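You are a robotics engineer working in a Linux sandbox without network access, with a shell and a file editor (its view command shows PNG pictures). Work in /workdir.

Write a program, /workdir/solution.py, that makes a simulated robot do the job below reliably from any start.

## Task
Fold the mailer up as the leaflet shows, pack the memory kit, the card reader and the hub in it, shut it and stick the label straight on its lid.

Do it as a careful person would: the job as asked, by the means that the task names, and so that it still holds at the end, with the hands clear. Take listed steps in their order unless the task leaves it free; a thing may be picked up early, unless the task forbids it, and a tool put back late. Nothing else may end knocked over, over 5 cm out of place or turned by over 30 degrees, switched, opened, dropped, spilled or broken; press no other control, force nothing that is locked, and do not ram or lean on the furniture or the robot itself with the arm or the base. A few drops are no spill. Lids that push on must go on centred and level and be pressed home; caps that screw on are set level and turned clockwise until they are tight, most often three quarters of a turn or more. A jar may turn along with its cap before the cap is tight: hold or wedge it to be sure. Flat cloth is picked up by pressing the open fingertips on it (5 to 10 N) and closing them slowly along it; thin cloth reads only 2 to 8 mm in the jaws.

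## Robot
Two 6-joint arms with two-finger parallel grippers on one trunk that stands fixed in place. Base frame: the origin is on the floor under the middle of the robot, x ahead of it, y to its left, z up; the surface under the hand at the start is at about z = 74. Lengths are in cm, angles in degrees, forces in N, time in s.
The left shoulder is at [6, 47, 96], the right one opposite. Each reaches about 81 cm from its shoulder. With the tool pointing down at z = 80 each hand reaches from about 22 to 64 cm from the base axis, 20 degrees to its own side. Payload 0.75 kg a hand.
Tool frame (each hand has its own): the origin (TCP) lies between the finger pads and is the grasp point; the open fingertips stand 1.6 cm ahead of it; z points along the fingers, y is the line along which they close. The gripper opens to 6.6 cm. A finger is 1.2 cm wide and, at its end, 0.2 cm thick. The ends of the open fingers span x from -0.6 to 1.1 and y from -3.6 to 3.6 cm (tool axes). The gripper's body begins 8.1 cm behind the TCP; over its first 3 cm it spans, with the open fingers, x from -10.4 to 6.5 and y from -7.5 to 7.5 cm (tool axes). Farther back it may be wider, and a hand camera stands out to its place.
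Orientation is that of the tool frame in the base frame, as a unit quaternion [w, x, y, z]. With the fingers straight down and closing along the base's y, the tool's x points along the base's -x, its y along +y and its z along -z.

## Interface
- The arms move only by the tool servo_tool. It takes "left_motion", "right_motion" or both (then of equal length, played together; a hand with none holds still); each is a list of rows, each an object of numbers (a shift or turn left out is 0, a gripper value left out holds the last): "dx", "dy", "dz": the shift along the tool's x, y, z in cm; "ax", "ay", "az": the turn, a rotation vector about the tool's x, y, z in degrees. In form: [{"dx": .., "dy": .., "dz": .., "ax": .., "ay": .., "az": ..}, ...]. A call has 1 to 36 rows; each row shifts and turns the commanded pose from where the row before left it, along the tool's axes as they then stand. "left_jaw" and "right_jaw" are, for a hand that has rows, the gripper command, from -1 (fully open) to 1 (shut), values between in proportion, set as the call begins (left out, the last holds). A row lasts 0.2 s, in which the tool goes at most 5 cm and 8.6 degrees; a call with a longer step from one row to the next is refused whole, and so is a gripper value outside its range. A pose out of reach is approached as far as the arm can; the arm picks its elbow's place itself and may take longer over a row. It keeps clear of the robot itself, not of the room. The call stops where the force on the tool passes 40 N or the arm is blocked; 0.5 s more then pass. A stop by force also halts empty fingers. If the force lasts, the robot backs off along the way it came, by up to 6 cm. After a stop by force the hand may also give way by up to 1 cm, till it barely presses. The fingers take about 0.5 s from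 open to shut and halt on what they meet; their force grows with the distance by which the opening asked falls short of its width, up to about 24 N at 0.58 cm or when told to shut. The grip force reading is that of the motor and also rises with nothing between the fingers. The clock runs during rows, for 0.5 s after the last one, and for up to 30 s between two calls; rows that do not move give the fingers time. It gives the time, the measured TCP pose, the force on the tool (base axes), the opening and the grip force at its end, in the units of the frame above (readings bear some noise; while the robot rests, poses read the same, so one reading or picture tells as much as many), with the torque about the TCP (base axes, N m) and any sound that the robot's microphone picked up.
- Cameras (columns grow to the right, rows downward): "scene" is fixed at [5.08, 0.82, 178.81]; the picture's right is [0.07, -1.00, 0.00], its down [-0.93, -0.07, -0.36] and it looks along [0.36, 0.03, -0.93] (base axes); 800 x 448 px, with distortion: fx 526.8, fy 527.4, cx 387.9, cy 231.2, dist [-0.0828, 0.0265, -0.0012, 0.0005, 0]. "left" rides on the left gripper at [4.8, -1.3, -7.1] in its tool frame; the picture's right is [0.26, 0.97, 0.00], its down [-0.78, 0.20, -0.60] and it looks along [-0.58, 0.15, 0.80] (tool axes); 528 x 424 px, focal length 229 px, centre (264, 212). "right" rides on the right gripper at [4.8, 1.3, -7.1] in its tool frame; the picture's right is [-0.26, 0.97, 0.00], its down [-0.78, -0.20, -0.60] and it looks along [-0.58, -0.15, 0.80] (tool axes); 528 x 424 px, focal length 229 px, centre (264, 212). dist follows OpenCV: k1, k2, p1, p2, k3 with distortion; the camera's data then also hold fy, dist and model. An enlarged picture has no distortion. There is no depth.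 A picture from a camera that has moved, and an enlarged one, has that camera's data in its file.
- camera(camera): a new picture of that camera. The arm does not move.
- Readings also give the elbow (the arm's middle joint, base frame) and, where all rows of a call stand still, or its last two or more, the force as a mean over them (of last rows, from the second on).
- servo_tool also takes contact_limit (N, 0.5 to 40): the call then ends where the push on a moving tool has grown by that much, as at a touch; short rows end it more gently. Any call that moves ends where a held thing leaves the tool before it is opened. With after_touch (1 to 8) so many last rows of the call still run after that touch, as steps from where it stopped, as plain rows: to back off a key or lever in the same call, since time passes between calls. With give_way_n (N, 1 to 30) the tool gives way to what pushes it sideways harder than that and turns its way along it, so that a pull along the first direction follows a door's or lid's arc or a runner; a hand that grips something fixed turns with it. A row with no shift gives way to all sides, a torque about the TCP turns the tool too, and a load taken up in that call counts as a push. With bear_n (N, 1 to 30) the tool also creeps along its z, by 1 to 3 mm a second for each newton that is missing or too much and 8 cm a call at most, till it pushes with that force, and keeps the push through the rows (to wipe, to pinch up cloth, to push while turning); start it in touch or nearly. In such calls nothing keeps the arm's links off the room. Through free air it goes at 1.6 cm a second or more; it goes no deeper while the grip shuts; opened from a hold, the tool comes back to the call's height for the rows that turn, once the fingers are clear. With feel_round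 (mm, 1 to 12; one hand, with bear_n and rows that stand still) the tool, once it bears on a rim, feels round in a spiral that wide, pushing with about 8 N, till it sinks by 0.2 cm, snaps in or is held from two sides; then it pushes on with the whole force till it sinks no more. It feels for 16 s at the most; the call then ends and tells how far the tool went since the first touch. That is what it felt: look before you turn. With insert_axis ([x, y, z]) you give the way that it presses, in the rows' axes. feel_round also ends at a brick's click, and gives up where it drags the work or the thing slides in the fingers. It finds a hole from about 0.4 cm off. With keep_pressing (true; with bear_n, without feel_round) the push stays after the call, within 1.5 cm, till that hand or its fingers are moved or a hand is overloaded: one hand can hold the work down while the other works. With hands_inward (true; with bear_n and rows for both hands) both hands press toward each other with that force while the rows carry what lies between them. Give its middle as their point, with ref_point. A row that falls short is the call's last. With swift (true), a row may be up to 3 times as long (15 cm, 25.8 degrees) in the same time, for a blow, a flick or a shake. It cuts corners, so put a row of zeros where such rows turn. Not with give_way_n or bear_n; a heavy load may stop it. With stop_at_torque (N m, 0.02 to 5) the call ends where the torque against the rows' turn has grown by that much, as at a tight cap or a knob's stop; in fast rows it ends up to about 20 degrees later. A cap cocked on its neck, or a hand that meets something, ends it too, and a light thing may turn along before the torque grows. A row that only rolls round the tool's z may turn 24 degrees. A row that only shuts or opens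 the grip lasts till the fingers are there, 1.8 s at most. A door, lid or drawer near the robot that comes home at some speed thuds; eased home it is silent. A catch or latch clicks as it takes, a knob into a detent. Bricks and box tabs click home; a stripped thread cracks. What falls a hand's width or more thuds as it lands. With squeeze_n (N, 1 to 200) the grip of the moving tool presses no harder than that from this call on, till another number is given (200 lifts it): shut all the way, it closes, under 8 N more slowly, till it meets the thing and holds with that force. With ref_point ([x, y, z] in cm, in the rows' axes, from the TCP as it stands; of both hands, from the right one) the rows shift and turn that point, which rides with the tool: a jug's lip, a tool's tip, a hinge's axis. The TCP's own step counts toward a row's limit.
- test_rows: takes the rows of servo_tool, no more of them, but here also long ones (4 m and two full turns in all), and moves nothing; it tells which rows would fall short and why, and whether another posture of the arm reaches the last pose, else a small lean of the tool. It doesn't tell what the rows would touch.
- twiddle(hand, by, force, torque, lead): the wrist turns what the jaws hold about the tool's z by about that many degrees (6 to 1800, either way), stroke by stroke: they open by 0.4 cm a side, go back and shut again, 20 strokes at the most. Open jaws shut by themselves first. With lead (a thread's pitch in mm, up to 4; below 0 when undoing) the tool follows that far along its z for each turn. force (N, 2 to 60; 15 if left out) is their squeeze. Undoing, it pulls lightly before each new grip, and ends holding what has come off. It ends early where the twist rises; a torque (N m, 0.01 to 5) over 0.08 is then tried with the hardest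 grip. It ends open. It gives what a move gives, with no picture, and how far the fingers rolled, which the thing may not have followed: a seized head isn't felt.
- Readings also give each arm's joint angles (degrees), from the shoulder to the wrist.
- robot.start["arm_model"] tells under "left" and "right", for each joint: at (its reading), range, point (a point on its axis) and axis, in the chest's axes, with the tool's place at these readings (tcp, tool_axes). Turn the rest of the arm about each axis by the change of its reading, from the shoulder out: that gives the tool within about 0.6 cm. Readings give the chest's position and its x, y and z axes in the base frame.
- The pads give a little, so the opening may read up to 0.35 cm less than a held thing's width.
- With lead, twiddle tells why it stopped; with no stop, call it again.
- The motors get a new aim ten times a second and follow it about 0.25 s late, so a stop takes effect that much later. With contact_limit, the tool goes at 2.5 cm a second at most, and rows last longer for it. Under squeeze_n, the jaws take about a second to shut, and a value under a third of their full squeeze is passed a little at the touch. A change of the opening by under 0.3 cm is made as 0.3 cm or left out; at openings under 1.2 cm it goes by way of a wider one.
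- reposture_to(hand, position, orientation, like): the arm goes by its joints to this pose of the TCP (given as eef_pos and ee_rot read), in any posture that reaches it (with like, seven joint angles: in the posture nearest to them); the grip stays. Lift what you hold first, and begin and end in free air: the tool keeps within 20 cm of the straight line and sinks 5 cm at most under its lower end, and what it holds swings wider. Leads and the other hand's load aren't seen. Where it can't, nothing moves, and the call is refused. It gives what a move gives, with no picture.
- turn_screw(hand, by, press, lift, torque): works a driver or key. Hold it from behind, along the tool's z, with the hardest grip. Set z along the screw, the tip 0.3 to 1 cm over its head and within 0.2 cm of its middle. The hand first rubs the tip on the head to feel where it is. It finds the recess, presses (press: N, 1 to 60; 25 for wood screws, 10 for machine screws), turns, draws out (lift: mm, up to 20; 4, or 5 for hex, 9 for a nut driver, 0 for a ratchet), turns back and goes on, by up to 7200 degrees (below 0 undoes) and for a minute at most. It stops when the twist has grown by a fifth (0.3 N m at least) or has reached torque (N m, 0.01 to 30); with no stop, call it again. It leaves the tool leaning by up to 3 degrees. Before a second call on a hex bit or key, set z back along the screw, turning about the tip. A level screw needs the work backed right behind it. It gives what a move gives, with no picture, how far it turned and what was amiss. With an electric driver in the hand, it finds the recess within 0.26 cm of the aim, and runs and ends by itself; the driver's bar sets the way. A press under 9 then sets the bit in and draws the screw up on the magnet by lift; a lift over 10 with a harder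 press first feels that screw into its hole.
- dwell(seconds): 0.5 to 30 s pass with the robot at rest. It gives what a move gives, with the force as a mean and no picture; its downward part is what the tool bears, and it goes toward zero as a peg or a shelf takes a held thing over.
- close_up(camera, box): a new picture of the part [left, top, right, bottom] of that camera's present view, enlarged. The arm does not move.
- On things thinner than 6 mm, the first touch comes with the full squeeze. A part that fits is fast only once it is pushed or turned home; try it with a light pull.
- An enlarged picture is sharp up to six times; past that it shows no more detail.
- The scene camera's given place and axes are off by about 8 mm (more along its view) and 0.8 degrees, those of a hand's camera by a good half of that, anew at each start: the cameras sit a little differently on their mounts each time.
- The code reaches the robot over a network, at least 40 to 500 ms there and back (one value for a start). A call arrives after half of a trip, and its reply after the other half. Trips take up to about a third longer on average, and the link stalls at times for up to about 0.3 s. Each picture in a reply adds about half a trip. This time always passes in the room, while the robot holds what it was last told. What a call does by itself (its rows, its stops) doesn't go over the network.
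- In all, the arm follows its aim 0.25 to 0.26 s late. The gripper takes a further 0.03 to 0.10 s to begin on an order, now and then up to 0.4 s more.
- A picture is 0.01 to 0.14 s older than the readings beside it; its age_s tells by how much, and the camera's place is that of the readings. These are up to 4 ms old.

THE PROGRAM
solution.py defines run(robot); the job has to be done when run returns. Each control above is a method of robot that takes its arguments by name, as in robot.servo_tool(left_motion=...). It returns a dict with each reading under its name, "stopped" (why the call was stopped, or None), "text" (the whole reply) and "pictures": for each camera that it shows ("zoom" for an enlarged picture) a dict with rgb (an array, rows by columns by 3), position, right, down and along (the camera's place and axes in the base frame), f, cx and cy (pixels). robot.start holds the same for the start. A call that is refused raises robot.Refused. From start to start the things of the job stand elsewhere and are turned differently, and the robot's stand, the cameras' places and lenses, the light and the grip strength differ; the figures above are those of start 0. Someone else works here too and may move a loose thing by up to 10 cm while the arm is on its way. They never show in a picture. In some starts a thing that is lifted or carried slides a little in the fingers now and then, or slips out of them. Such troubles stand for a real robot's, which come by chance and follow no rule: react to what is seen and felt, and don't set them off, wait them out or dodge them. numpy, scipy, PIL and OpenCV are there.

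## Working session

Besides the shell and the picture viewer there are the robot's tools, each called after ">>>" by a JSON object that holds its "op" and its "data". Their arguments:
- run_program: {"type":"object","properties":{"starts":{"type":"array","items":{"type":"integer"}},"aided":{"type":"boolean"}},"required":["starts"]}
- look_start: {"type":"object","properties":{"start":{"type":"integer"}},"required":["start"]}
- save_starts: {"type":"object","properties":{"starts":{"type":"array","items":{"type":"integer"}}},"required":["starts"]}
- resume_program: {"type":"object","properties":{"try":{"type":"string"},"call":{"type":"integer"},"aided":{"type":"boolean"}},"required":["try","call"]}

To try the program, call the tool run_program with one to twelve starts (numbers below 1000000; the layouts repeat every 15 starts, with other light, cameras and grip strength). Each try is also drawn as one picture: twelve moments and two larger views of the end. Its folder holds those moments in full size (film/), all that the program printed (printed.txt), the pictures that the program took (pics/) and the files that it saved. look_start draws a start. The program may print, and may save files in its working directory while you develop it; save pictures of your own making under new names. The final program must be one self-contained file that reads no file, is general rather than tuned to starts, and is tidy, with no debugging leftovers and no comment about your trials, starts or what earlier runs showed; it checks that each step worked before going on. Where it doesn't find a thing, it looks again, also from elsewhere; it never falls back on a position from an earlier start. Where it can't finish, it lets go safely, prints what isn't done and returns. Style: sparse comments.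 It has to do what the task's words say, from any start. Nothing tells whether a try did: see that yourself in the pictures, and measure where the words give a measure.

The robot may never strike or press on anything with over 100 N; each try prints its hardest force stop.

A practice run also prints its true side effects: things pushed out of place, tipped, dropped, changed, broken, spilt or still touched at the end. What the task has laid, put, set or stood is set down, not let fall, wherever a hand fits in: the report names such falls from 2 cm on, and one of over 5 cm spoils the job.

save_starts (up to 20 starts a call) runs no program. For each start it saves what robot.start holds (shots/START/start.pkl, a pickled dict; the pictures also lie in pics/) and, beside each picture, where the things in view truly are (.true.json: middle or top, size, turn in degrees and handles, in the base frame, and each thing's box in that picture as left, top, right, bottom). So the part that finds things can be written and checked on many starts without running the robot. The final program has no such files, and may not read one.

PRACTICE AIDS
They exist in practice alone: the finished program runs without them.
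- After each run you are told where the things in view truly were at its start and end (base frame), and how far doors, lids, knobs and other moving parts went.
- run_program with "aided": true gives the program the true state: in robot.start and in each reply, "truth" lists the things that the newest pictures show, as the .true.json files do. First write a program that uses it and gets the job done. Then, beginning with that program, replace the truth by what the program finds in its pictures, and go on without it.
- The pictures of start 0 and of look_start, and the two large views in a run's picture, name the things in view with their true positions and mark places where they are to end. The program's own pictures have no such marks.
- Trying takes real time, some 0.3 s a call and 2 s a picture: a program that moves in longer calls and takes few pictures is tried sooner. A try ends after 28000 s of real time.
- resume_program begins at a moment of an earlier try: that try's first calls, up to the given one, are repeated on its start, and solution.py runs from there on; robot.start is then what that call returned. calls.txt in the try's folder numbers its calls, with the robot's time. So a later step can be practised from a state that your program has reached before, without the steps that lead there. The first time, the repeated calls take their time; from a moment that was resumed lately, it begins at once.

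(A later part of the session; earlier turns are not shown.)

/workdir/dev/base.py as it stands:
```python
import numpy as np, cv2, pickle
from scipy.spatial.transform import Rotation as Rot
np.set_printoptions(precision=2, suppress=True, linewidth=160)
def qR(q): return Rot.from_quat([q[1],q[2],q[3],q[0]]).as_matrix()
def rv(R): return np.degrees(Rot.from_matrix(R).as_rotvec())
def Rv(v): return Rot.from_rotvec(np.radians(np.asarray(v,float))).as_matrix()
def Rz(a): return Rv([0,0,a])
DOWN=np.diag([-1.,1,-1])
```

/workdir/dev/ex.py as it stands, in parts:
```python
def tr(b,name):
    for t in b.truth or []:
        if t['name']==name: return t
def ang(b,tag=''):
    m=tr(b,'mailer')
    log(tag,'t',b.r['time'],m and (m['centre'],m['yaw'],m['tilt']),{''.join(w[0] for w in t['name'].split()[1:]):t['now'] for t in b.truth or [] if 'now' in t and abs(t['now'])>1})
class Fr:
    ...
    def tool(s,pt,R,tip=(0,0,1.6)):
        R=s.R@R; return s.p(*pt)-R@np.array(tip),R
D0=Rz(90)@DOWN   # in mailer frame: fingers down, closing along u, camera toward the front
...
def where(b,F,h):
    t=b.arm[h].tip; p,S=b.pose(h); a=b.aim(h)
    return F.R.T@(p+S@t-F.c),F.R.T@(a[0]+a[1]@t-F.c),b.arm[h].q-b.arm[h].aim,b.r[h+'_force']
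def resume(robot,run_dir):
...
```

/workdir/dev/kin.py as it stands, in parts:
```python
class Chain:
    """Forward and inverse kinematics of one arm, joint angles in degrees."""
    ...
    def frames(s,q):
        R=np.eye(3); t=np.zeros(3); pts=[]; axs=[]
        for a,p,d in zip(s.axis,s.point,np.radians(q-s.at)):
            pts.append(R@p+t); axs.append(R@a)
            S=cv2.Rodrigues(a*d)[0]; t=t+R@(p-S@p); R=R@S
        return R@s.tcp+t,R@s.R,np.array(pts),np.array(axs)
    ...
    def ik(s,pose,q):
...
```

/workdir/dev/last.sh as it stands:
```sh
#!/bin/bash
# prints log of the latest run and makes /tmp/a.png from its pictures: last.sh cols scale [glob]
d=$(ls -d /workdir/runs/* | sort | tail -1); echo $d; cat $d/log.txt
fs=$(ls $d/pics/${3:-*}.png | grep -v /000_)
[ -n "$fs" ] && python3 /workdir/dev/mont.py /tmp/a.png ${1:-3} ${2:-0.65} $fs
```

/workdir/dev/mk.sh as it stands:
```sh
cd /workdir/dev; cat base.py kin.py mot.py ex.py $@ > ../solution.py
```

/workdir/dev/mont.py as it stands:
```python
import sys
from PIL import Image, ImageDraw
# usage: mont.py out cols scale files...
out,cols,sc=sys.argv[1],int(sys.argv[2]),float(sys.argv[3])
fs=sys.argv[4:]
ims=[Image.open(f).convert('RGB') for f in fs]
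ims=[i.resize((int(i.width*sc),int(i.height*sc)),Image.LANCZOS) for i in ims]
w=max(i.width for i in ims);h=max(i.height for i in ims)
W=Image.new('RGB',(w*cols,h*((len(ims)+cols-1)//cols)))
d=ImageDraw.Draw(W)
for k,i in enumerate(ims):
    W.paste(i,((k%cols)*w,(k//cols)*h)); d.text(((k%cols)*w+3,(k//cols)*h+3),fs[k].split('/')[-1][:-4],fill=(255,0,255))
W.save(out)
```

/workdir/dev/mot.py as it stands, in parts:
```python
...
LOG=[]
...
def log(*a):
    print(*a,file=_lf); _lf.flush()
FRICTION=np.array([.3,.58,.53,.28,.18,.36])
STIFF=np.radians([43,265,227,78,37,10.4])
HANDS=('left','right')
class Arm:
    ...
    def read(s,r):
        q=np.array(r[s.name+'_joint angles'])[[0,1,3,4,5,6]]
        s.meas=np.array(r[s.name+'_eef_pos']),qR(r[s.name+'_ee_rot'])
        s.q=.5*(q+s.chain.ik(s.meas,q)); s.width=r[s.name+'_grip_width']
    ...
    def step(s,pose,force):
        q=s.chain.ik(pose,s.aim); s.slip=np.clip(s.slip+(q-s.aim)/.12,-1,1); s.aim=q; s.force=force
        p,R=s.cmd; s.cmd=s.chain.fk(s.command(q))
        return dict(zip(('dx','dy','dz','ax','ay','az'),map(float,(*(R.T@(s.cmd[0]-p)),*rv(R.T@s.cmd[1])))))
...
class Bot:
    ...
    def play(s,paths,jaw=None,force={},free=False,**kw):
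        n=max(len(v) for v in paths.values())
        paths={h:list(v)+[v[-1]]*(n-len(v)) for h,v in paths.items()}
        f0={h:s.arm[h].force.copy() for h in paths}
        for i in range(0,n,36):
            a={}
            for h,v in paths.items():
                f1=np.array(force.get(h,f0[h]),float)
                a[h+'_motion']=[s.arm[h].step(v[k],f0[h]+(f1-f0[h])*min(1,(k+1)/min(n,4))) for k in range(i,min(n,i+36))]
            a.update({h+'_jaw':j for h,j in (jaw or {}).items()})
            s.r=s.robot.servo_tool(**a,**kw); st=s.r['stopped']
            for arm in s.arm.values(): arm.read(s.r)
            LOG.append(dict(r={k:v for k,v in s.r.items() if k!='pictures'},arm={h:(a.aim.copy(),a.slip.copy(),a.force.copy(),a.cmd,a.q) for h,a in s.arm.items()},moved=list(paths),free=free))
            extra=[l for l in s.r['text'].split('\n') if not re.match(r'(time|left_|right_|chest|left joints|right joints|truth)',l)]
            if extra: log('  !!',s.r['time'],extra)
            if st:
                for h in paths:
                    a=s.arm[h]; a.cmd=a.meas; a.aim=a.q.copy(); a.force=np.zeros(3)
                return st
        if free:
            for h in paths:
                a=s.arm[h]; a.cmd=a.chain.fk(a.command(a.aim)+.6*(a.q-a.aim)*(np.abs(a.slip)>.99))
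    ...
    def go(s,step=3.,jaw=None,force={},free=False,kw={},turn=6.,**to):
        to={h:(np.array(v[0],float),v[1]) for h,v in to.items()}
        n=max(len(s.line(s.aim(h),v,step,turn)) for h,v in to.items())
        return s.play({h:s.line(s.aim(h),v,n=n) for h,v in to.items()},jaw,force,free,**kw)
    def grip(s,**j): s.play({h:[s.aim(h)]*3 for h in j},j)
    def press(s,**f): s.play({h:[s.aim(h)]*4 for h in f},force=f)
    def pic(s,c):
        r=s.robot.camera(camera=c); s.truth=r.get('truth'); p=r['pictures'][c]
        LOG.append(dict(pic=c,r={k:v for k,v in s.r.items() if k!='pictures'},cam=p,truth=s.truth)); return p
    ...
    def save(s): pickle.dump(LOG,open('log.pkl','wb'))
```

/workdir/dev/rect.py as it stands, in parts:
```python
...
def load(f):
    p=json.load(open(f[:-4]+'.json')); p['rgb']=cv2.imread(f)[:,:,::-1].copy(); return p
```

>>> {"op": "resume_program", "data": {"try": "runs/009_start3", "call": 8, "aided": true}}

```text
start 3: the program ran to its end; ended at 34 s after 16 calls; force stops 0; side effects: post mailer is still touched; picture: runs/010_start3/film.png
truly, at the start (base frame, cm): mailer middle [35.4, 11.3, 74.1], turned -87.0 degrees; memory kit middle [45.4, 42.0, 75.2], turned 82.0 degrees; mailer inside top [35.8, 11.3, 74.3], turned -87.0 degrees; card reader middle [52.9, 40.9, 75.2], turned 82.0 degrees; hub middle [60.5, 39.9, 75.2], turned 82.0 degrees; label middle [32.9, -32.3, 81.5], turned -95.0 degrees; mailer right outer wall middle [35.9, -1.3, 74.1], turned to -0.0 degrees (shut 90.0, open 0.0); mailer right wall top middle [36.1, -4.8, 74.1], turned to 0.0 degrees (shut 90.0, open 0.0); mailer right inner wall middle [36.2, -8.4, 74.1], turned to 0.0 degrees (shut 90.0, open 0.0);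 mailer right front ear middle [27.4, -0.4, 74.1], turned to -0.0 degrees (shut 90.0, open 0.0); mailer right back ear middle [44.4, 0.3, 74.1], turned to 0.0 degrees (shut 90.0, open 0.0); mailer left inner wall middle [34.5, 31.0, 74.1], turned to 0.0 degrees (shut 90.0, open 0.0); mailer left wall top middle [34.6, 27.5, 74.1], turned to 0.0 degrees (shut 90.0, open 0.0); order tray middle [52.9, 40.9, 74.4], turned 82.0 degrees; mailer left back ear middle [43.3, 23.1, 74.1], turned to 0.0 degrees (shut 90.0, open 0.0); mailer front wall middle [26.7, 10.9, 74.1], turned to 0.0 degrees (shut 90.0, open 0.0)
truly, at the end (base frame, cm): mailer middle [35.4, 11.5, 74.1], turned -87.0 degrees; memory kit middle [45.4, 42.0, 75.2], turned 82.0 degrees; mailer inside top [35.8, 11.5, 74.3], turned -87.0 degrees; card reader middle [52.9, 40.9, 75.2], turned 82.0 degrees; hub middle [60.5, 39.9, 75.2], turned 82.0 degrees; label middle [32.9, -32.3, 81.5], turned -95.0 degrees; mailer right inner wall middle [36.4, -8.2, 74.2], turned to 0.1 degrees (shut 90.0, open 0.0); mailer right wall top middle [36.2, -4.7, 74.2], turned to 0.1 degrees (shut 90.0, open 0.0); mailer front wall middle [26.8, 11.0, 74.2], turned to 0.0 degrees (shut 90.0, open 0.0); mailer left outer wall middle [34.7, 24.0, 74.2], turned to 0.0 degrees (shut 90.0, open 0.0); mailer back wall middle [44.0, 11.9, 74.1], turned to 0.0 degrees (shut 90.0, open 0.0); mailer right outer wall middle [36.0, -1.1, 74.1], turned to -0.0 degrees (shut 90.0, open 0.0); mailer left front ear middle [26.3, 22.4, 74.2], turned to 0.0 degrees (shut 90.0, open 0.0); mailer left back ear middle [43.3, 23.2, 74.2], turned to 0.0 degrees (shut 90.0, open 0.0); mailer left wall top middle [34.6, 27.6, 74.2], turned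 to -0.0 degrees (shut 90.0, open 0.0); mailer right back ear middle [44.5, 0.5, 74.2], turned to 0.0 degrees (shut 90.0, open 0.0)
truly, parts that move: mailer right outer wall turns from 90 (shut) to 0 (open) degrees: -0 at the start, -0 to 0.8 on the way, -0 at the end; mailer right wall top turns from 90 (shut) to 0 (open) degrees: 0 at the start, 0 to 5.5 on the way, 0.1 at the end; mailer right inner wall turns from 90 (shut) to 0 (open) degrees: 0 at the start, 0 to 6.4 on the way, 0.1 at the end; mailer right front ear turns from 90 (shut) to 0 (open) degrees: -0 at the start, -0 to -0 on the way, 0 at the end; mailer right back ear turns from 90 (shut) to 0 (open) degrees: 0 at the start, 0 to 0 on the way, 0 at the end; mailer left inner wall turns from 90 (shut) to 0 (open) degrees: 0 at the start, 0 to 0 on the way, 0 at the end; mailer left wall top turns from 90 (shut) to 0 (open) degrees: 0 at the start, 0 to 0 on the way, -0 at the end; mailer left back ear turns from 90 (shut) to 0 (open) degrees: 0 at the start, 0 to 0 on the way, 0 at the end
```

```bash
/workdir/dev/last.sh 4 .7
```

```text
/workdir/runs/010_start3
lift t 14.3 ([35.4, 11.4, 74.1], -87.0, 0) {}
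    [22.58 -0.28  0.22] [22.26 -0.    0.8 ]
lift t 16.4 ([35.4, 11.5, 74.1], -87.0, 0) {'riw': 6.4, 'rwt': 5.5}
    [22.45 -0.17  1.26] [22.15 -0.    1.6 ]
lift t 18.6 ([35.4, 11.5, 74.1], -87.0, 0) {}
    [20.16 -1.83  2.64] [21.95 -0.    2.4 ]
back t 20.7 ([35.4, 11.5, 74.1], -87.0, 0) {}
    [23.74 -0.27  2.37] [24.  -0.   2.4]
under t 25.3 ([35.4, 11.5, 74.1], -87.0, 0) {}
    [19.89 -0.15  0.32] [20.  -0.   0.2]
up t 29.8 ([35.4, 11.5, 74.1], -87.0, 0) {}
    [14.9  -0.28  2.79] [15. -0.  3.]
back t 33.0 ([35.4, 11.5, 74.1], -87.0, 0) {}
    [21.62 -0.22  2.94] [22. -0.  3.]
```

View /tmp/a.png

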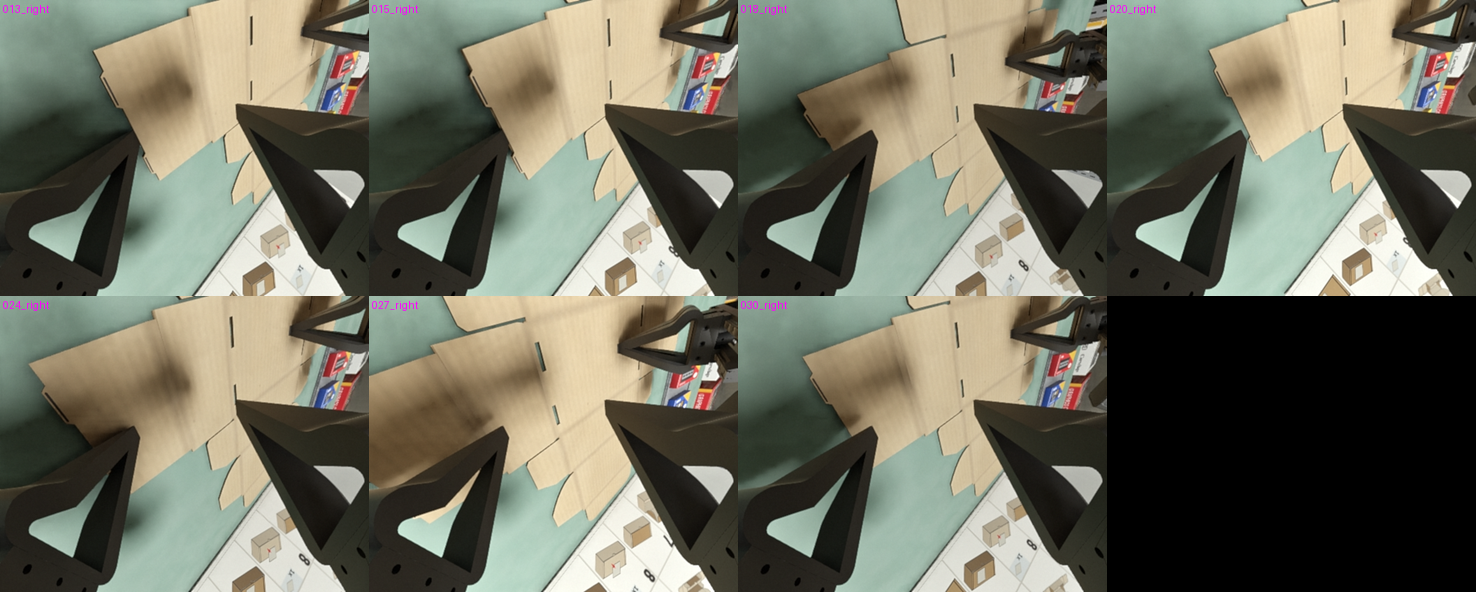

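```bash
cd /workdir; cat > dev/e3.py <<'E'
def run(robot):
    b=resume(robot,'009'); F=Fr([35.4,11.4],-86.7)
    look=lambda tag:(b.pic('right'),ang(b,tag),log('   ',*where(b,F,'right')[:2]))
    RR=Rv([0,40,0])@D0; tip=np.array((0,-3.4,1.6)); b.arm['right'].tip=tip
    b.go(right=F.tool((22.2,0,1.6),RR,tip),step=.4,force=dict(right=F.R@[-5,0,0])); look('lift')
    b.go(right=F.tool((24,0,1.3),RR,tip),step=.5,force=dict(right=[0,0,0])); look('back')
    b.go(right=F.tool((24,0,.1),RR,tip),step=.5)
    b.go(right=F.tool((20,0,.1),RR,tip),step=.5); look('under')
    b.go(right=F.tool((20,0,4),RR,tip),step=.5); look('up')
    b.go(right=F.tool((24,0,2),RR,tip),step=.7); look('back')
    b.go(right=F.tool((23,0,.2),RR,tip),step=.7)
    b.go(right=F.tool((17,0,.3),RR,tip),step=.7); look('under')
    b.go(right=F.tool((14,0,3),RR,tip),step=.7); look('up')
    b.go(right=F.tool((22,0,2),RR,tip),step=.7); look('back')
    b.save()
E
sh dev/mk.sh e3.py
```

```text
(no output)
```

>>> {"op": "resume_program", "data": {"try": "runs/009_start3", "call": 8, "aided": true}}

```text
start 3: the program ran to its end; ended at 36 s after 18 calls; force stops 0; side effects: post mailer is still touched; picture: runs/011_start3/film.png
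truly, at the start (base frame, cm): mailer middle [35.4, 11.3, 74.1], turned -87.0 degrees; memory kit middle [45.4, 42.0, 75.2], turned 82.0 degrees; mailer inside top [35.8, 11.3, 74.3], turned -87.0 degrees; card reader middle [52.9, 40.9, 75.2], turned 82.0 degrees; hub middle [60.5, 39.9, 75.2], turned 82.0 degrees; label middle [32.9, -32.3, 81.5], turned -95.0 degrees; mailer right outer wall middle [35.9, -1.3, 74.1], turned to -0.0 degrees (shut 90.0, open 0.0); mailer right wall top middle [36.1, -4.8, 74.1], turned to 0.0 degrees (shut 90.0, open 0.0); mailer right inner wall middle [36.2, -8.4, 74.1], turned to 0.0 degrees (shut 90.0, open 0.0); mailer right front ear middle [27.4, -0.4, 74.1], turned to -0.0 degrees (shut 90.0, open 0.0); mailer right back ear middle [44.4, 0.3, 74.1], turned to 0.0 degrees (shut 90.0, open 0.0); mailer left inner wall middle [34.5, 31.0, 74.1], turned to 0.0 degrees (shut 90.0, open 0.0); mailer left wall top middle [34.6, 27.5, 74.1], turned to 0.0 degrees (shut 90.0, open 0.0); order tray middle [52.9, 40.9, 74.4], turned 82.0 degrees; mailer left back ear middle [43.3, 23.1, 74.1], turned to 0.0 degrees (shut 90.0, open 0.0); mailer front wall middle [26.7, 10.9, 74.1], turned to 0.0 degrees (shut 90.0, open 0.0)
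truly, at the end (base frame, cm): mailer middle [35.4, 11.5, 74.1], turned -87.0 degrees; memory kit middle [45.4, 42.0, 75.2], turned 82.0 degrees; mailer inside top [35.8, 11.5, 74.3], turned -87.0 degrees; card reader middle [52.9, 40.9, 75.2], turned 82.0 degrees; hub middle [60.5, 39.9, 75.2], turned 82.0 degrees; label middle [32.9, -32.3, 81.5], turned -95.0 degrees; mailer right inner wall middle [36.4, -8.2, 74.1], turned to 0.0 degrees (shut 90.0, open 0.0); mailer right wall top middle [36.2, -4.7, 74.2], turned to -0.0 degrees (shut 90.0, open 0.0); mailer front wall middle [26.8, 11.0, 74.2], turned to 0.0 degrees (shut 90.0, open 0.0); mailer left outer wall middle [34.7, 24.1, 74.2], turned to 0.0 degrees (shut 90.0, open 0.0); mailer right outer wall middle [36.0, -1.1, 74.2], turned to 0.0 degrees (shut 90.0, open 0.0); mailer back wall middle [44.1, 11.9, 74.1], turned to 0.0 degrees (shut 90.0, open 0.0); mailer left front ear middle [26.3, 22.4, 74.2], turned to 0.0 degrees (shut 90.0, open 0.0); mailer left back ear middle [43.3, 23.3, 74.2], turned to 0.0 degrees (shut 90.0, open 0.0); mailer left wall top middle [34.6, 27.6, 74.2], turned to -0.0 degrees (shut 90.0, open 0.0); mailer right back ear middle [44.5, 0.5, 74.2], turned to 0.0 degrees (shut 90.0, open 0.0)
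truly, parts that move: mailer right outer wall turns from 90 (shut) to 0 (open) degrees: -0 at the start, -0 to -0 on the way, 0 at the end; mailer right wall top turns from 90 (shut) to 0 (open) degrees: 0 at the start, 0 to 5.1 on the way, -0 at the end; mailer right inner wall turns from 90 (shut) to 0 (open) degrees: 0 at the start, 0 to 6.1 on the way, 0 at the end; mailer right front ear turns from 90 (shut) to 0 (open) degrees: -0 at the start, -0 to -0 on the way, 0 at the end; mailer right back ear turns from 90 (shut) to 0 (open) degrees: 0 at the start, 0 to 0 on the way, 0 at the end; mailer left inner wall turns from 90 (shut) to 0 (open) degrees: 0 at the start, 0 to 0 on the way, 0 at the end; mailer left wall top turns from 90 (shut) to 0 (open) degrees: 0 at the start, 0 to 0 on the way, -0 at the end; mailer left back ear turns from 90 (shut) to 0 (open) degrees: 0 at the start, 0 to 0 on the way, 0 at the end
```

```bash
/workdir/dev/last.sh 4 .7
```

```text
/workdir/runs/011_start3
lift t 14.4 ([35.4, 11.5, 74.1], -87.0, 0) {'riw': 6.1, 'rwt': 5.1}
    [22.46 -0.25  1.14] [22.2 -0.   1.6]
back t 16.3 ([35.4, 11.5, 74.1], -87.0, 0) {}
    [23.76 -0.29  1.21] [24.  -0.   1.3]
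under t 20.6 ([35.4, 11.5, 74.1], -87.0, 0) {}
    [19.84 -0.08  0.21] [20.  -0.   0.1]
up t 23.3 ([35.4, 11.5, 74.1], -87.0, 0) {}
    [19.82 -0.27  3.9 ] [20. -0.  4.]
back t 25.7 ([35.4, 11.5, 74.1], -87.0, 0) {}
    [23.62 -0.24  2.1 ] [24. -0.  2.]
under t 29.9 ([35.4, 11.5, 74.1], -87.0, 0) {}
    [16.79 -0.08  0.41] [17.  -0.   0.3]
up t 32.2 ([35.4, 11.5, 74.1], -87.0, 0) {}
    [13.92 -0.28  2.8 ] [14. -0.  3.]
back t 35.7 ([35.4, 11.5, 74.1], -87.0, 0) {}
    [21.72 -0.18  1.9 ] [22. -0.  2.]
```

View /tmp/a.png

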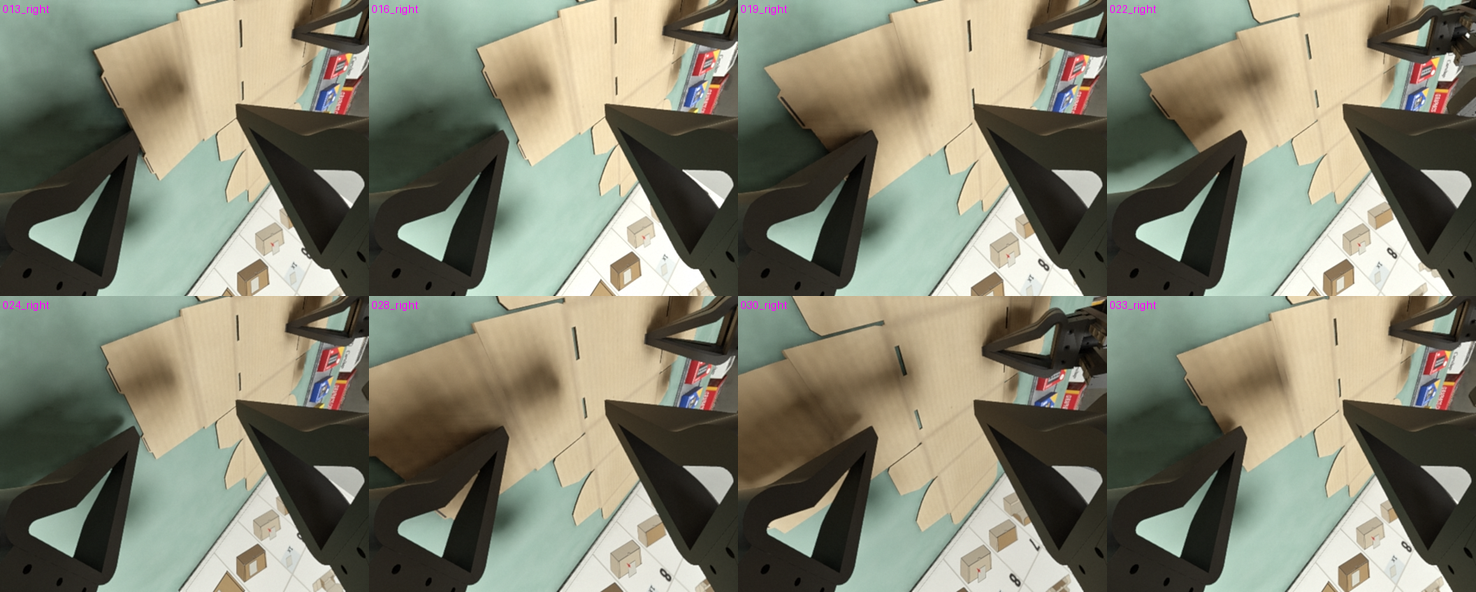

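```bash
cd /workdir
python3 - <<'E'
s=open('/workdir/dev/mot.py').read()
s=s.replace("""                a[h+'_motion']=[s.arm[h].step(v[k],f0[h]+(f1-f0[h])*min(1,(k+1)/min(n,4))) for""","""                a[h+'_motion']=[s.arm[h].step(v[k],f1[k] if f1.ndim>1 else f0[h]+(f1-f0[h])*min(1,(k+1)/min(n,4))) for""")
open('/workdir/dev/mot.py','w').write(s)
E
cat >> dev/ex.py <<'E'
def arc(b,F,h,c,e0,r,a0,a1,Rf,f,step=5):
    # tip goes round the hinge through c; e0 = direction of the flat panel
    A=np.linspace(a0,a1,int(abs(a1-a0)/step)+2)[1:]
    E=[np.cos(np.radians(a))*np.array(e0)+np.sin(np.radians(a))*np.array([0,0,1.]) for a in A]
    b.play({h:[F.tool(np.array(c)+r*e,Rf(a),b.arm[h].tip) for a,e in zip(A,E)]},force={h:[-f*F.R@e for e in E]})
E
cat > dev/e3.py <<'E'
def run(robot):
    b=resume(robot,'009'); F=Fr([35.4,11.4],-86.7)
    look=lambda tag:(b.pic('right'),ang(b,tag),log('   ',*where(b,F,'right')[:3]))
    RR=Rv([0,40,0])@D0; tip=np.array((0,-3.4,1.6)); b.arm['right'].tip=tip
    arc(b,F,'right',(16.1,0,-.1),(1,0,0),6.2,0,35,lambda a:RR,6); look('35')
    b.go(right=F.tool((24,0,3),RR,tip),step=.5,force=dict(right=[0,0,0])); look('back')
    b.go(right=F.tool((24,0,.1),RR,tip),step=.5)
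    b.go(right=F.tool((20,0,.1),RR,tip),step=.5); look('under')
    b.go(right=F.tool((20,0,4),RR,tip),step=.5); look('up')
    b.save()
E
sh dev/mk.sh e3.py
```

```text
(no output)
```

>>> {"op": "resume_program", "data": {"try": "runs/009_start3", "call": 8, "aided": true}}

```text
start 3: the program ran to its end; ended at 25 s after 9 calls; force stops 0; side effects: post mailer is still touched; picture: runs/012_start3/film.png
truly, at the start (base frame, cm): mailer middle [35.4, 11.3, 74.1], turned -87.0 degrees; memory kit middle [45.4, 42.0, 75.2], turned 82.0 degrees; mailer inside top [35.8, 11.3, 74.3], turned -87.0 degrees; card reader middle [52.9, 40.9, 75.2], turned 82.0 degrees; hub middle [60.5, 39.9, 75.2], turned 82.0 degrees; label middle [32.9, -32.3, 81.5], turned -95.0 degrees; mailer right outer wall middle [35.9, -1.3, 74.1], turned to -0.0 degrees (shut 90.0, open 0.0); mailer right wall top middle [36.1, -4.8, 74.1], turned to 0.0 degrees (shut 90.0, open 0.0); mailer right inner wall middle [36.2, -8.4, 74.1], turned to 0.0 degrees (shut 90.0, open 0.0); mailer right front ear middle [27.4, -0.4, 74.1], turned to -0.0 degrees (shut 90.0, open 0.0); mailer right back ear middle [44.4, 0.3, 74.1], turned to 0.0 degrees (shut 90.0, open 0.0); mailer left inner wall middle [34.5, 31.0, 74.1], turned to 0.0 degrees (shut 90.0, open 0.0); mailer left wall top middle [34.6, 27.5, 74.1], turned to 0.0 degrees (shut 90.0, open 0.0); order tray middle [52.9, 40.9, 74.4], turned 82.0 degrees; mailer left back ear middle [43.3, 23.1, 74.1], turned to 0.0 degrees (shut 90.0, open 0.0); mailer front wall middle [26.7, 10.9, 74.1], turned to 0.0 degrees (shut 90.0, open 0.0)
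truly, at the end (base frame, cm): mailer middle [35.4, 11.4, 74.1], turned -87.0 degrees; memory kit middle [45.4, 42.0, 75.2], turned 82.0 degrees; mailer inside top [35.8, 11.5, 74.3], turned -87.0 degrees; card reader middle [52.9, 40.9, 75.2], turned 82.0 degrees; hub middle [60.5, 39.9, 75.2], turned 82.0 degrees; label middle [32.9, -32.3, 81.5], turned -95.0 degrees; mailer right inner wall middle [36.3, -8.3, 74.1], turned to 0.0 degrees (shut 90.0, open 0.0); mailer right wall top middle [36.2, -4.7, 74.2], turned to -0.0 degrees (shut 90.0, open 0.0); mailer front wall middle [26.8, 11.0, 74.2], turned to 0.0 degrees (shut 90.0, open 0.0); mailer left outer wall middle [34.8, 24.0, 74.2], turned to 0.0 degrees (shut 90.0, open 0.0); mailer right outer wall middle [36.0, -1.2, 74.2], turned to 0.0 degrees (shut 90.0, open 0.0); mailer back wall middle [44.0, 11.9, 74.1], turned to 0.0 degrees (shut 90.0, open 0.0); mailer left front ear middle [26.3, 22.4, 74.2], turned to 0.0 degrees (shut 90.0, open 0.0); mailer left back ear middle [43.3, 23.2, 74.2], turned to 0.0 degrees (shut 90.0, open 0.0); mailer left wall top middle [34.6, 27.6, 74.2], turned to -0.0 degrees (shut 90.0, open 0.0); mailer right back ear middle [44.4, 0.5, 74.2], turned to 0.0 degrees (shut 90.0, open 0.0)
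truly, parts that move: mailer right outer wall turns from 90 (shut) to 0 (open) degrees: -0 at the start, -0 to 0.5 on the way, 0 at the end; mailer right wall top turns from 90 (shut) to 0 (open) degrees: 0 at the start, -0.1 to 0 on the way, -0 at the end; mailer right inner wall turns from 90 (shut) to 0 (open) degrees: 0 at the start, -0.2 to 0 on the way, 0 at the end; mailer right front ear turns from 90 (shut) to 0 (open) degrees: -0 at the start, -0 to -0 on the way, 0 at the end; mailer right back ear turns from 90 (shut) to 0 (open) degrees: 0 at the start, 0 to 0 on the way, 0 at the end; mailer left inner wall turns from 90 (shut) to 0 (open) degrees: 0 at the start, 0 to 0 on the way, 0 at the end; mailer left wall top turns from 90 (shut) to 0 (open) degrees: 0 at the start, 0 to 0 on the way, -0 at the end; mailer left back ear turns from 90 (shut) to 0 (open) degrees: 0 at the start, 0 to 0 on the way, 0 at the end
```

```bash
/workdir/dev/last.sh 4 .7
```

```text
/workdir/runs/012_start3
35 t 14.9 ([35.4, 11.4, 74.1], -87.0, 0) {}
    [19.51 -1.93  3.21] [21.18 -0.    3.46] [ 2.78  0.56 -0.36  0.02  0.63 -0.17]
back t 17.4 ([35.4, 11.4, 74.1], -87.0, 0) {}
    [23.62 -0.38  2.97] [24. -0.  3.] [ 0.58  0.11 -0.13 -0.13  0.24  0.31]
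under t 22.2 ([35.4, 11.4, 74.1], -87.0, 0) {}
    [19.83 -0.05  0.22] [20.  -0.   0.1] [ 0.25 -0.13 -0.08 -0.16 -0.09 -0.05]
up t 24.9 ([35.4, 11.4, 74.1], -87.0, 0) {}
    [19.82 -0.42  3.92] [20. -0.  4.] [ 0.45  0.12 -0.25 -1.04  0.44  1.03]
```

View /tmp/a.png

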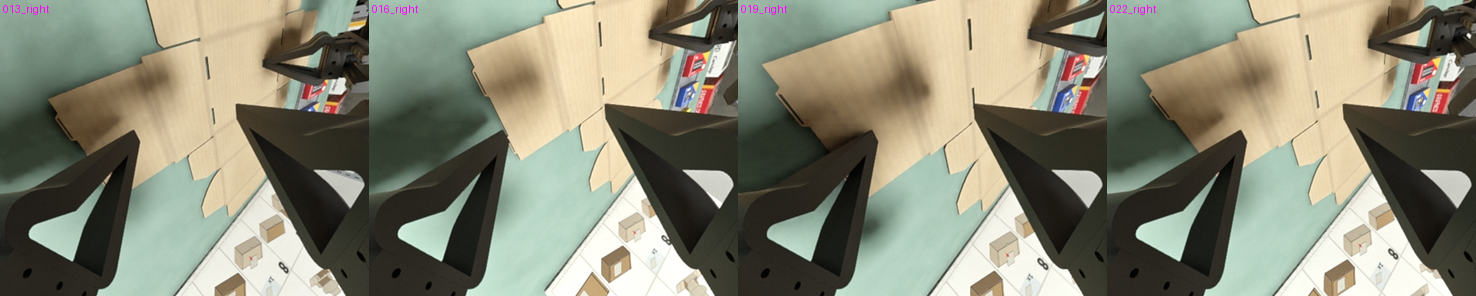

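```bash
cd /workdir; cat > dev/e4.py <<'E'
def run(robot):
    b=Bot(robot); rng=np.random.default_rng(0)
    b.grip(left=1,right=1)
    for pl,pr,tl in (((32,45),(35,-15),(0,0,0)),((38,38),(40,-12),(25,0,0)),((30,50),(50,-8),(0,-20,0))):
        Rs={'left':Rv(np.array(tl)*[-1,1,1])@DOWN,'right':Rv(tl)@DOWN}; P={'left':pl,'right':pr}
        at=lambda z:{h:(np.array([*P[h],z])-Rs[h][:,2]*1.6,Rs[h]) for h in HANDS}
        b.go(**at(86),free=True)
        for z in (80,77,75.5): b.go(**at(z),free=True,step=1)
        b.go(**at(73.8),step=.4)
        for i in range(14):
            f=lambda:np.array([*rng.uniform(-5,5,2),-rng.uniform(10,24)])
            b.press(left=f(),right=f()); LOG[-1]['pin']=1
        b.go(**at(80),force=dict(left=[0,0,0],right=[0,0,0]),step=1)
    b.save()
E
sh dev/mk.sh e4.py
```

```text
(no output)
```

>>> {"op": "run_program", "data": {"starts": [7]}}

```text
start 7: the program ran to its end; ended at 95 s after 61 calls; force stops 2, the hardest at 46 N; side effects: none; picture: runs/013_start7/film.png
truly, at the start (base frame, cm): mailer middle [36.1, 14.9, 74.1], turned -90.0 degrees; memory kit middle [53.7, 51.6, 75.2], turned 0.0 degrees; mailer inside top [36.5, 14.9, 74.3], turned -90.0 degrees; card reader middle [53.7, 44.0, 75.2], turned 0.0 degrees; hub middle [53.7, 36.4, 75.2], turned 0.0 degrees; label middle [38.8, -26.5, 81.5], turned -66.0 degrees; mailer right front ear middle [27.6, 3.5, 74.1], turned to -0.0 degrees (shut 90.0, open 0.0); mailer right outer wall middle [36.1, 2.3, 74.1], turned to -0.0 degrees (shut 90.0, open 0.0); mailer right wall top middle [36.1, -1.3, 74.1], turned to 0.0 degrees (shut 90.0, open 0.0); mailer front wall middle [27.4, 14.9, 74.1], turned to 0.0 degrees (shut 90.0, open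 0.0); mailer right inner wall middle [36.1, -4.8, 74.1], turned to 0.0 degrees (shut 90.0, open 0.0); mailer right back ear middle [44.6, 3.5, 74.1], turned to 0.0 degrees (shut 90.0, open 0.0); mailer back wall middle [44.7, 14.9, 74.1], turned to -0.0 degrees (shut 90.0, open 0.0); mailer left front ear middle [27.6, 26.3, 74.1], turned to -0.0 degrees (shut 90.0, open 0.0); mailer left inner wall middle [36.1, 34.6, 74.1], turned to 0.0 degrees (shut 90.0, open 0.0); mailer left wall top middle [36.1, 31.1, 74.1], turned to 0.0 degrees (shut 90.0, open 0.0)
truly, at the end (base frame, cm): mailer middle [36.2, 14.9, 74.2], turned -91.0 degrees; memory kit middle [53.7, 51.6, 75.2], turned 0.0 degrees; mailer inside top [36.6, 14.9, 74.3], turned -91.0 degrees; card reader middle [53.7, 44.0, 75.2], turned 0.0 degrees; hub middle [53.7, 36.4, 75.2], turned 0.0 degrees; label middle [38.8, -26.5, 81.5], turned -66.0 degrees; mailer right back ear middle [44.6, 3.4, 74.2], turned to 0.0 degrees (shut 90.0, open 0.0); mailer right lid wing middle [53.2, 4.1, 74.2], turned to 0.0 degrees (shut 90.0, open 0.0); mailer right inner wall middle [36.0, -4.8, 74.2], turned to -0.0 degrees (shut 90.0, open 0.0); mailer right wall top middle [36.0, -1.3, 74.2], turned to -0.0 degrees (shut 90.0, open 0.0); label feeder middle [42.7, -24.7, 77.7], turned -66.0 degrees; mailer right outer wall middle [36.1, 2.3, 74.2], turned to 0.0 degrees (shut 90.0, open 0.0); mailer left inner wall middle [36.4, 34.6, 74.2], turned to -0.0 degrees (shut 90.0, open 0.0); mailer left wall top middle [36.4, 31.1, 74.2], turned to -0.0 degrees (shut 90.0, open 0.0); mailer lid middle [53.3, 14.7, 74.2], turned to 0.0 degrees (shut 90.0, open 0.0); mailer back wall middle [44.9, 14.8, 74.2], turned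 to -0.0 degrees (shut 90.0, open 0.0)
truly, parts that move: mailer right front ear turns from 90 (shut) to 0 (open) degrees: -0 at the start, -0 to -0 on the way, -0 at the end; mailer right outer wall turns from 90 (shut) to 0 (open) degrees: -0 at the start, -0 to -0 on the way, 0 at the end; mailer right wall top turns from 90 (shut) to 0 (open) degrees: 0 at the start, 0 to 0 on the way, -0 at the end; mailer front wall turns from 90 (shut) to 0 (open) degrees: 0 at the start, 0 to 0 on the way, 0 at the end; mailer right inner wall turns from 90 (shut) to 0 (open) degrees: 0 at the start, 0 to 0 on the way, -0 at the end; mailer right back ear turns from 90 (shut) to 0 (open) degrees: 0 at the start, 0 to 0 on the way, 0 at the end; mailer back wall turns from 90 (shut) to 0 (open) degrees: -0 at the start, -0 to -0 on the way, -0 at the end; mailer left front ear turns from 90 (shut) to 0 (open) degrees: -0 at the start, -0 to -0 on the way, 0 at the end
```

```bash
cd /workdir; cat runs/013*/log.txt | cut -c1-200; cat > /tmp/an.py <<'E'
exec(open('/workdir/dev/base.py').read()); exec(open('/workdir/dev/kin.py').read())
from scipy.optimize import least_squares
L=pickle.load(open('/workdir/runs/013_start7/log.pkl','rb')); st=pickle.load(open('/workdir/shots/7/start.pkl','rb'))
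for h in ('left','right'):
    c=Chain(st['arm_model'][h],np.array(st['chest position']))
    G=[];g=0;D=[]
    for l in L:
        if not l.get('pin'): g+=1; continue
        aim,slip,force,cmd,q=l['arm'][h]; p,R,pts,axs=c.frames(q)
        D.append((g,np.radians(c.ik(cmd,q)-q),np.cross(axs,p-pts)/100,axs,-np.array(l['r'][h+'_force']),-np.array(l['r'][h+'_ft_torque']),force,p+1.6*R[:,2]))
    gs=np.array([d[0] for d in D])
    def dm(A):
        A=np.array(A); 
        for k in set(gs): A[gs==k]-=A[gs==k].mean(0)
        return A
    E=dm([d[1] for d in D]); Fm=dm([d[4] for d in D]); Tm=dm([d[5] for d in D])
    print(h,'tip spread',dm([d[7] for d in D]).std(0),'T std',Tm.std(0),'F std',Fm.std(0))
    tau=np.array([d[2]@f+d[3]@t for d,f,t in zip(D,Fm,Tm)])
    print(' K',(tau*E).sum(0)/(E*E).sum(0),'corr',[np.corrcoef(tau[:,j],E[:,j])[0,1].round(2) for j in range(6)],'e std',np.degrees(E.std(0)))
    def res(x): return np.concatenate([np.linalg.pinv(d[2])@(x*e)-f for d,e,f in zip(D,E,Fm)])
    s=least_squares(res,np.array([70,200,200,70,40,10.])); print(' pos',s.x,s.fun.std())
    def res(x): return np.concatenate([np.linalg.solve(np.c_[d[2],d[3]],x*e)[:3]-f for d,e,f in zip(D,E,Fm)])
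    s=least_squares(res,np.array([70,200,200,70,40,10.])); print(' full',s.x,s.fun.std())
    print(' F meas vs asked',np.linalg.lstsq(dm([d[6] for d in D]),Fm,rcond=None)[0].T.ravel())
E
python3 /tmp/an.py
```

```text
  !! 14.4 ['stops so far: 1, the hardest at 46 N', 'stopped in row 4 (left hand): the force on the tool passed its limit at 46 N (the readings are from after the stop); the commanded pose is now the m
  !! 15.9 ['stops so far: 1, the hardest at 46 N']
  !! 17.4 ['stops so far: 1, the hardest at 46 N']
  !! 18.8 ['stops so far: 1, the hardest at 46 N']
  !! 20.3 ['stops so far: 1, the hardest at 46 N']
  !! 21.8 ['stops so far: 1, the hardest at 46 N']
  !! 23.2 ['stops so far: 1, the hardest at 46 N']
  !! 24.8 ['stops so far: 1, the hardest at 46 N']
  !! 26.2 ['stops so far: 1, the hardest at 46 N']
  !! 27.8 ['stops so far: 1, the hardest at 46 N']
  !! 29.2 ['stops so far: 1, the hardest at 46 N']
  !! 30.8 ['stops so far: 1, the hardest at 46 N']
  !! 32.8 ['stops so far: 1, the hardest at 46 N']
  !! 34.5 ['stops so far: 1, the hardest at 46 N']
  !! 36.6 ['stops so far: 1, the hardest at 46 N']
  !! 38.3 ['stops so far: 1, the hardest at 46 N']
  !! 39.4 ['stops so far: 1, the hardest at 46 N']
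  !! 40.6 ['stops so far: 2, the hardest at 46 N', 'stopped in row 4 (right hand): the force on the tool passed its limit at 45 N (the readings are from after the stop); the commanded pose is now the 
  !! 42.1 ['stops so far: 2, the hardest at 46 N']
  !! 43.5 ['stops so far: 2, the hardest at 46 N']
  !! 45.0 ['stops so far: 2, the hardest at 46 N']
  !! 46.4 ['stops so far: 2, the hardest at 46 N']
  !! 47.9 ['stops so far: 2, the hardest at 46 N']
  !! 49.4 ['stops so far: 2, the hardest at 46 N']
  !! 50.9 ['stops so far: 2, the hardest at 46 N']
  !! 52.4 ['stops so far: 2, the hardest at 46 N']
  !! 53.8 ['stops so far: 2, the hardest at 46 N']
  !! 55.3 ['stops so far: 2, the hardest at 46 N']
  !! 56.7 ['stops so far: 2, the hardest at 46 N']
  !! 58.2 ['stops so far: 2, the hardest at 46 N']
  !! 59.6 ['stops so far: 2, the hardest at 46 N']
  !! 61.1 ['stops so far: 2, the hardest at 46 N']
  !! 62.9 ['stops so far: 2, the hardest at 46 N']
  !! 64.9 ['stops so far: 2, the hardest at 46 N']
  !! 66.8 ['stops so far: 2, the hardest at 46 N']
  !! 68.5 ["left hand out of reach, approached as far as the arm can: row 4 (row 4: the arm can't take that pose from this posture; short by 0.5 cm and 0.0 degrees)", 'stops so far: 2, the hardest at 
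  !! 69.4 ["left hand out of reach, approached as far as the arm can: row 1 (row 1: the arm can't take that pose from this posture; short by 0.8 cm and 0.0 degrees)", 'stops so far: 2, the hardest at 
  !! 70.5 ["left hand out of reach, approached as far as the arm can: row 1 (row 1: the arm can't take that pose from this posture; short by 1.4 cm and 2.0 degrees)", 'stops so far: 2, the hardest at 
  !! 71.9 ['stops so far: 2, the hardest at 46 N']
  !! 73.4 ['stops so far: 2, the hardest at 46 N']
  !! 74.8 ['stops so far: 2, the hardest at 46 N']
  !! 76.7 ['stops so far: 2, the hardest at 46 N']
  !! 78.5 ['stops so far: 2, the hardest at 46 N']
  !! 80.2 ['stops so far: 2, the hardest at 46 N']
  !! 82.1 ['stops so far: 2, the hardest at 46 N']
  !! 83.6 ['stops so far: 2, the hardest at 46 N']
  !! 85.2 ['stops so far: 2, the hardest at 46 N']
  !! 86.6 ['stops so far: 2, the hardest at 46 N']
  !! 88.2 ['stops so far: 2, the hardest at 46 N']
  !! 89.6 ['stops so far: 2, the hardest at 46 N']
  !! 91.0 ['stops so far: 2, the hardest at 46 N']
  !! 92.5 ['stops so far: 2, the hardest at 46 N']
  !! 94.5 ['stops so far: 2, the hardest at 46 N']
left tip spread [0.53 0.44 0.17] T std [0.08 0.14 0.06] F std [2.94 2.62 5.03]
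 K [ 43.93  69.9  199.42  -0.02  -0.71   0.02] corr [np.float64(0.79), np.float64(0.33), np.float64(0.83), np.float64(-0.04), np.float64(-0.08), np.float64(0.17)] e std [ 0.71  0.29  0.3  32.6   4.44 32.65]
 pos [ 47.86  67.71 180.51  -2.67  -3.17 955.54] 3.1730089129280223
 full [ 36.23  67.57 120.85  -0.11  -1.72   0.1 ] 3.2035986560919385
 F meas vs asked [ 0.68  0.01 -0.09  0.05  0.57 -0.08 -0.31 -0.19  0.25]
right tip spread [0.41 0.42 0.02] T std [0.33 0.16 0.22] F std [5.07 4.47 4.82]
 K [ 70.89 207.98 231.71  51.57  75.29  18.25] corr [np.float64(0.97), np.float64(0.78), np.float64(0.81), np.float64(0.91), np.float64(0.83), np.float64(0.6)] e std [1.89 0.5  0.4  0.62 0.63 0.31]
 pos [   72.01   220.32   197.11    42.31   130.21 -5540.65] 2.566434381992775
 full [ 65.58 152.88 162.16 -26.81   6.    -9.67] 2.9155216668684045
 F meas vs asked [ 1.42 -0.03  0.09 -0.08  1.53  0.09 -0.41 -0.18  0.82]
```

```bash
cd /workdir
sed -i 's/STIFF=np.radians(\[43,265,227,78,37,10.4\])/STIFF=np.radians([71,250,240,60,75,16])/; s/left joints|right joints|truth/left joints|right joints|truth|stops so far/' dev/mot.py
cat > dev/e3.py <<'E'
def run(robot):
    b=Bot(robot); F=Fr([35.4,11.3],-86.7)
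    def look(tag):
        b.pic('right'); ang(b,tag); log('   ',*where(b,F,'right')[:2]); m=tr(b,'mailer'); return m
    RL=Rv([0,-20,0])@D0
    tip=np.array((0,-3.3,1.6)); b.arm['right'].tip=tip
    T=lambda a:Rv([0,a,0])@D0
    b.go(left=F.tool((-3,0,12),RL),right=F.tool((23.5,0,12),T(3),tip),jaw=dict(left=1),free=True)
    for z in (7,3,1.5):
        b.go(left=F.tool((-3,0,z),RL),right=F.tool((23.5,0,z),T(3),tip),free=True,step=1)
    b.go(left=F.tool((-3,0,.3),RL),step=.4); b.press(left=(0,0,-15))
    for name,Rf,f in (('V1',lambda a:T(4-a),5),('V2',lambda a:T(4),5),('V3',lambda a:T(15),5),('V5',lambda a:T(40),3)):
        b.go(right=F.tool((24,0,2),Rf(0),tip),step=1,free=True)
        b.go(right=F.tool((23.5,0,-.15),Rf(0),tip),step=.5)
        b.go(right=F.tool((22.3,0,-.15),Rf(0),tip),step=.3,force=dict(right=F.R@[-f,0,0]))
        for a0,a1 in ((0,15),(15,30)):
            arc(b,F,'right',(16.1,0,-.15),(1,0,0),6.2,a0,a1,Rf,f,3); look(name+' %d'%a1)
        b.go(right=F.tool((24.5,0,3),Rf(0),tip),step=.5,force=dict(right=[0,0,0])); look(' back')
        b.go(right=F.tool((24.5,0,6),T(30),tip),step=1); b.go(right=F.tool((21,0,6),T(30),tip),step=1); b.go(right=F.tool((21,0,.3),T(30),tip),step=1); b.go(right=F.tool((23,0,3),T(30),tip),step=1)
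    b.save()
E
sh dev/mk.sh e3.py
```

```text
(no output)
```

>>> {"op": "run_program", "data": {"starts": [3], "aided": true}}

```text
start 3: the program ran to its end; ended at 85 s after 58 calls; force stops 0; side effects: post mailer is still touched; picture: runs/014_start3/film.png
truly, at the start (base frame, cm): mailer middle [35.4, 11.3, 74.1], turned -87.0 degrees; memory kit middle [45.4, 42.0, 75.2], turned 82.0 degrees; mailer inside top [35.8, 11.3, 74.3], turned -87.0 degrees; card reader middle [52.9, 40.9, 75.2], turned 82.0 degrees; hub middle [60.5, 39.9, 75.2], turned 82.0 degrees; label middle [32.9, -32.3, 81.5], turned -95.0 degrees; mailer right outer wall middle [35.9, -1.3, 74.1], turned to -0.0 degrees (shut 90.0, open 0.0); mailer right wall top middle [36.1, -4.8, 74.1], turned to 0.0 degrees (shut 90.0, open 0.0); mailer right inner wall middle [36.2, -8.4, 74.1], turned to 0.0 degrees (shut 90.0, open 0.0); mailer right front ear middle [27.4, -0.4, 74.1], turned to -0.0 degrees (shut 90.0, open 0.0); mailer right back ear middle [44.4, 0.3, 74.1], turned to 0.0 degrees (shut 90.0, open 0.0); mailer left inner wall middle [34.5, 31.0, 74.1], turned to 0.0 degrees (shut 90.0, open 0.0); mailer left wall top middle [34.6, 27.5, 74.1], turned to 0.0 degrees (shut 90.0, open 0.0); order tray middle [52.9, 40.9, 74.4], turned 82.0 degrees; mailer left back ear middle [43.3, 23.1, 74.1], turned to 0.0 degrees (shut 90.0, open 0.0); mailer front wall middle [26.7, 10.9, 74.1], turned to 0.0 degrees (shut 90.0, open 0.0)
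truly, at the end (base frame, cm): mailer middle [35.5, 11.3, 74.1], turned -87.0 degrees; memory kit middle [45.4, 42.0, 75.2], turned 82.0 degrees; mailer inside top [35.9, 11.3, 74.3], turned -87.0 degrees; card reader middle [52.9, 40.9, 75.2], turned 82.0 degrees; hub middle [60.5, 39.9, 75.2], turned 82.0 degrees; label middle [32.9, -32.3, 81.5], turned -95.0 degrees; mailer right inner wall middle [36.5, -8.4, 74.1], turned to 0.1 degrees (shut 90.0, open 0.0); mailer right wall top middle [36.4, -4.9, 74.2], turned to -0.1 degrees (shut 90.0, open 0.0); mailer front wall middle [26.9, 10.8, 74.2], turned to 0.0 degrees (shut 90.0, open 0.0); mailer left outer wall middle [34.9, 23.9, 74.2], turned to 0.0 degrees (shut 90.0, open 0.0); mailer back wall middle [44.2, 11.7, 74.1], turned to -0.0 degrees (shut 90.0, open 0.0); mailer right outer wall middle [36.2, -1.3, 74.2], turned to 0.0 degrees (shut 90.0, open 0.0); mailer left front ear middle [26.4, 22.2, 74.2], turned to 0.0 degrees (shut 90.0, open 0.0); mailer left back ear middle [43.4, 23.1, 74.2], turned to 0.0 degrees (shut 90.0, open 0.0); mailer left wall top middle [34.7, 27.4, 74.2], turned to -0.0 degrees (shut 90.0, open 0.0); mailer right back ear middle [44.6, 0.3, 74.2], turned to 0.0 degrees (shut 90.0, open 0.0)
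truly, parts that move: mailer right outer wall turns from 90 (shut) to 0 (open) degrees: -0 at the start, -0 to 2.3 on the way, 0 at the end; mailer right wall top turns from 90 (shut) to 0 (open) degrees: 0 at the start, -0.3 to 13.7 on the way, -0.1 at the end; mailer right inner wall turns from 90 (shut) to 0 (open) degrees: 0 at the start, -0.2 to 14.3 on the way, 0.1 at the end; mailer right front ear turns from 90 (shut) to 0 (open) degrees: -0 at the start, -0 to -0 on the way, 0 at the end; mailer right back ear turns from 90 (shut) to 0 (open) degrees: 0 at the start, 0 to 0 on the way, 0 at the end; mailer left inner wall turns from 90 (shut) to 0 (open) degrees: 0 at the start, 0 to 0 on the way, -0 at the end; mailer left wall top turns from 90 (shut) to 0 (open) degrees: 0 at the start, 0 to 0 on the way, -0 at the end; mailer left back ear turns from 90 (shut) to 0 (open) degrees: 0 at the start, 0 to 0 on the way, 0 at the end
```

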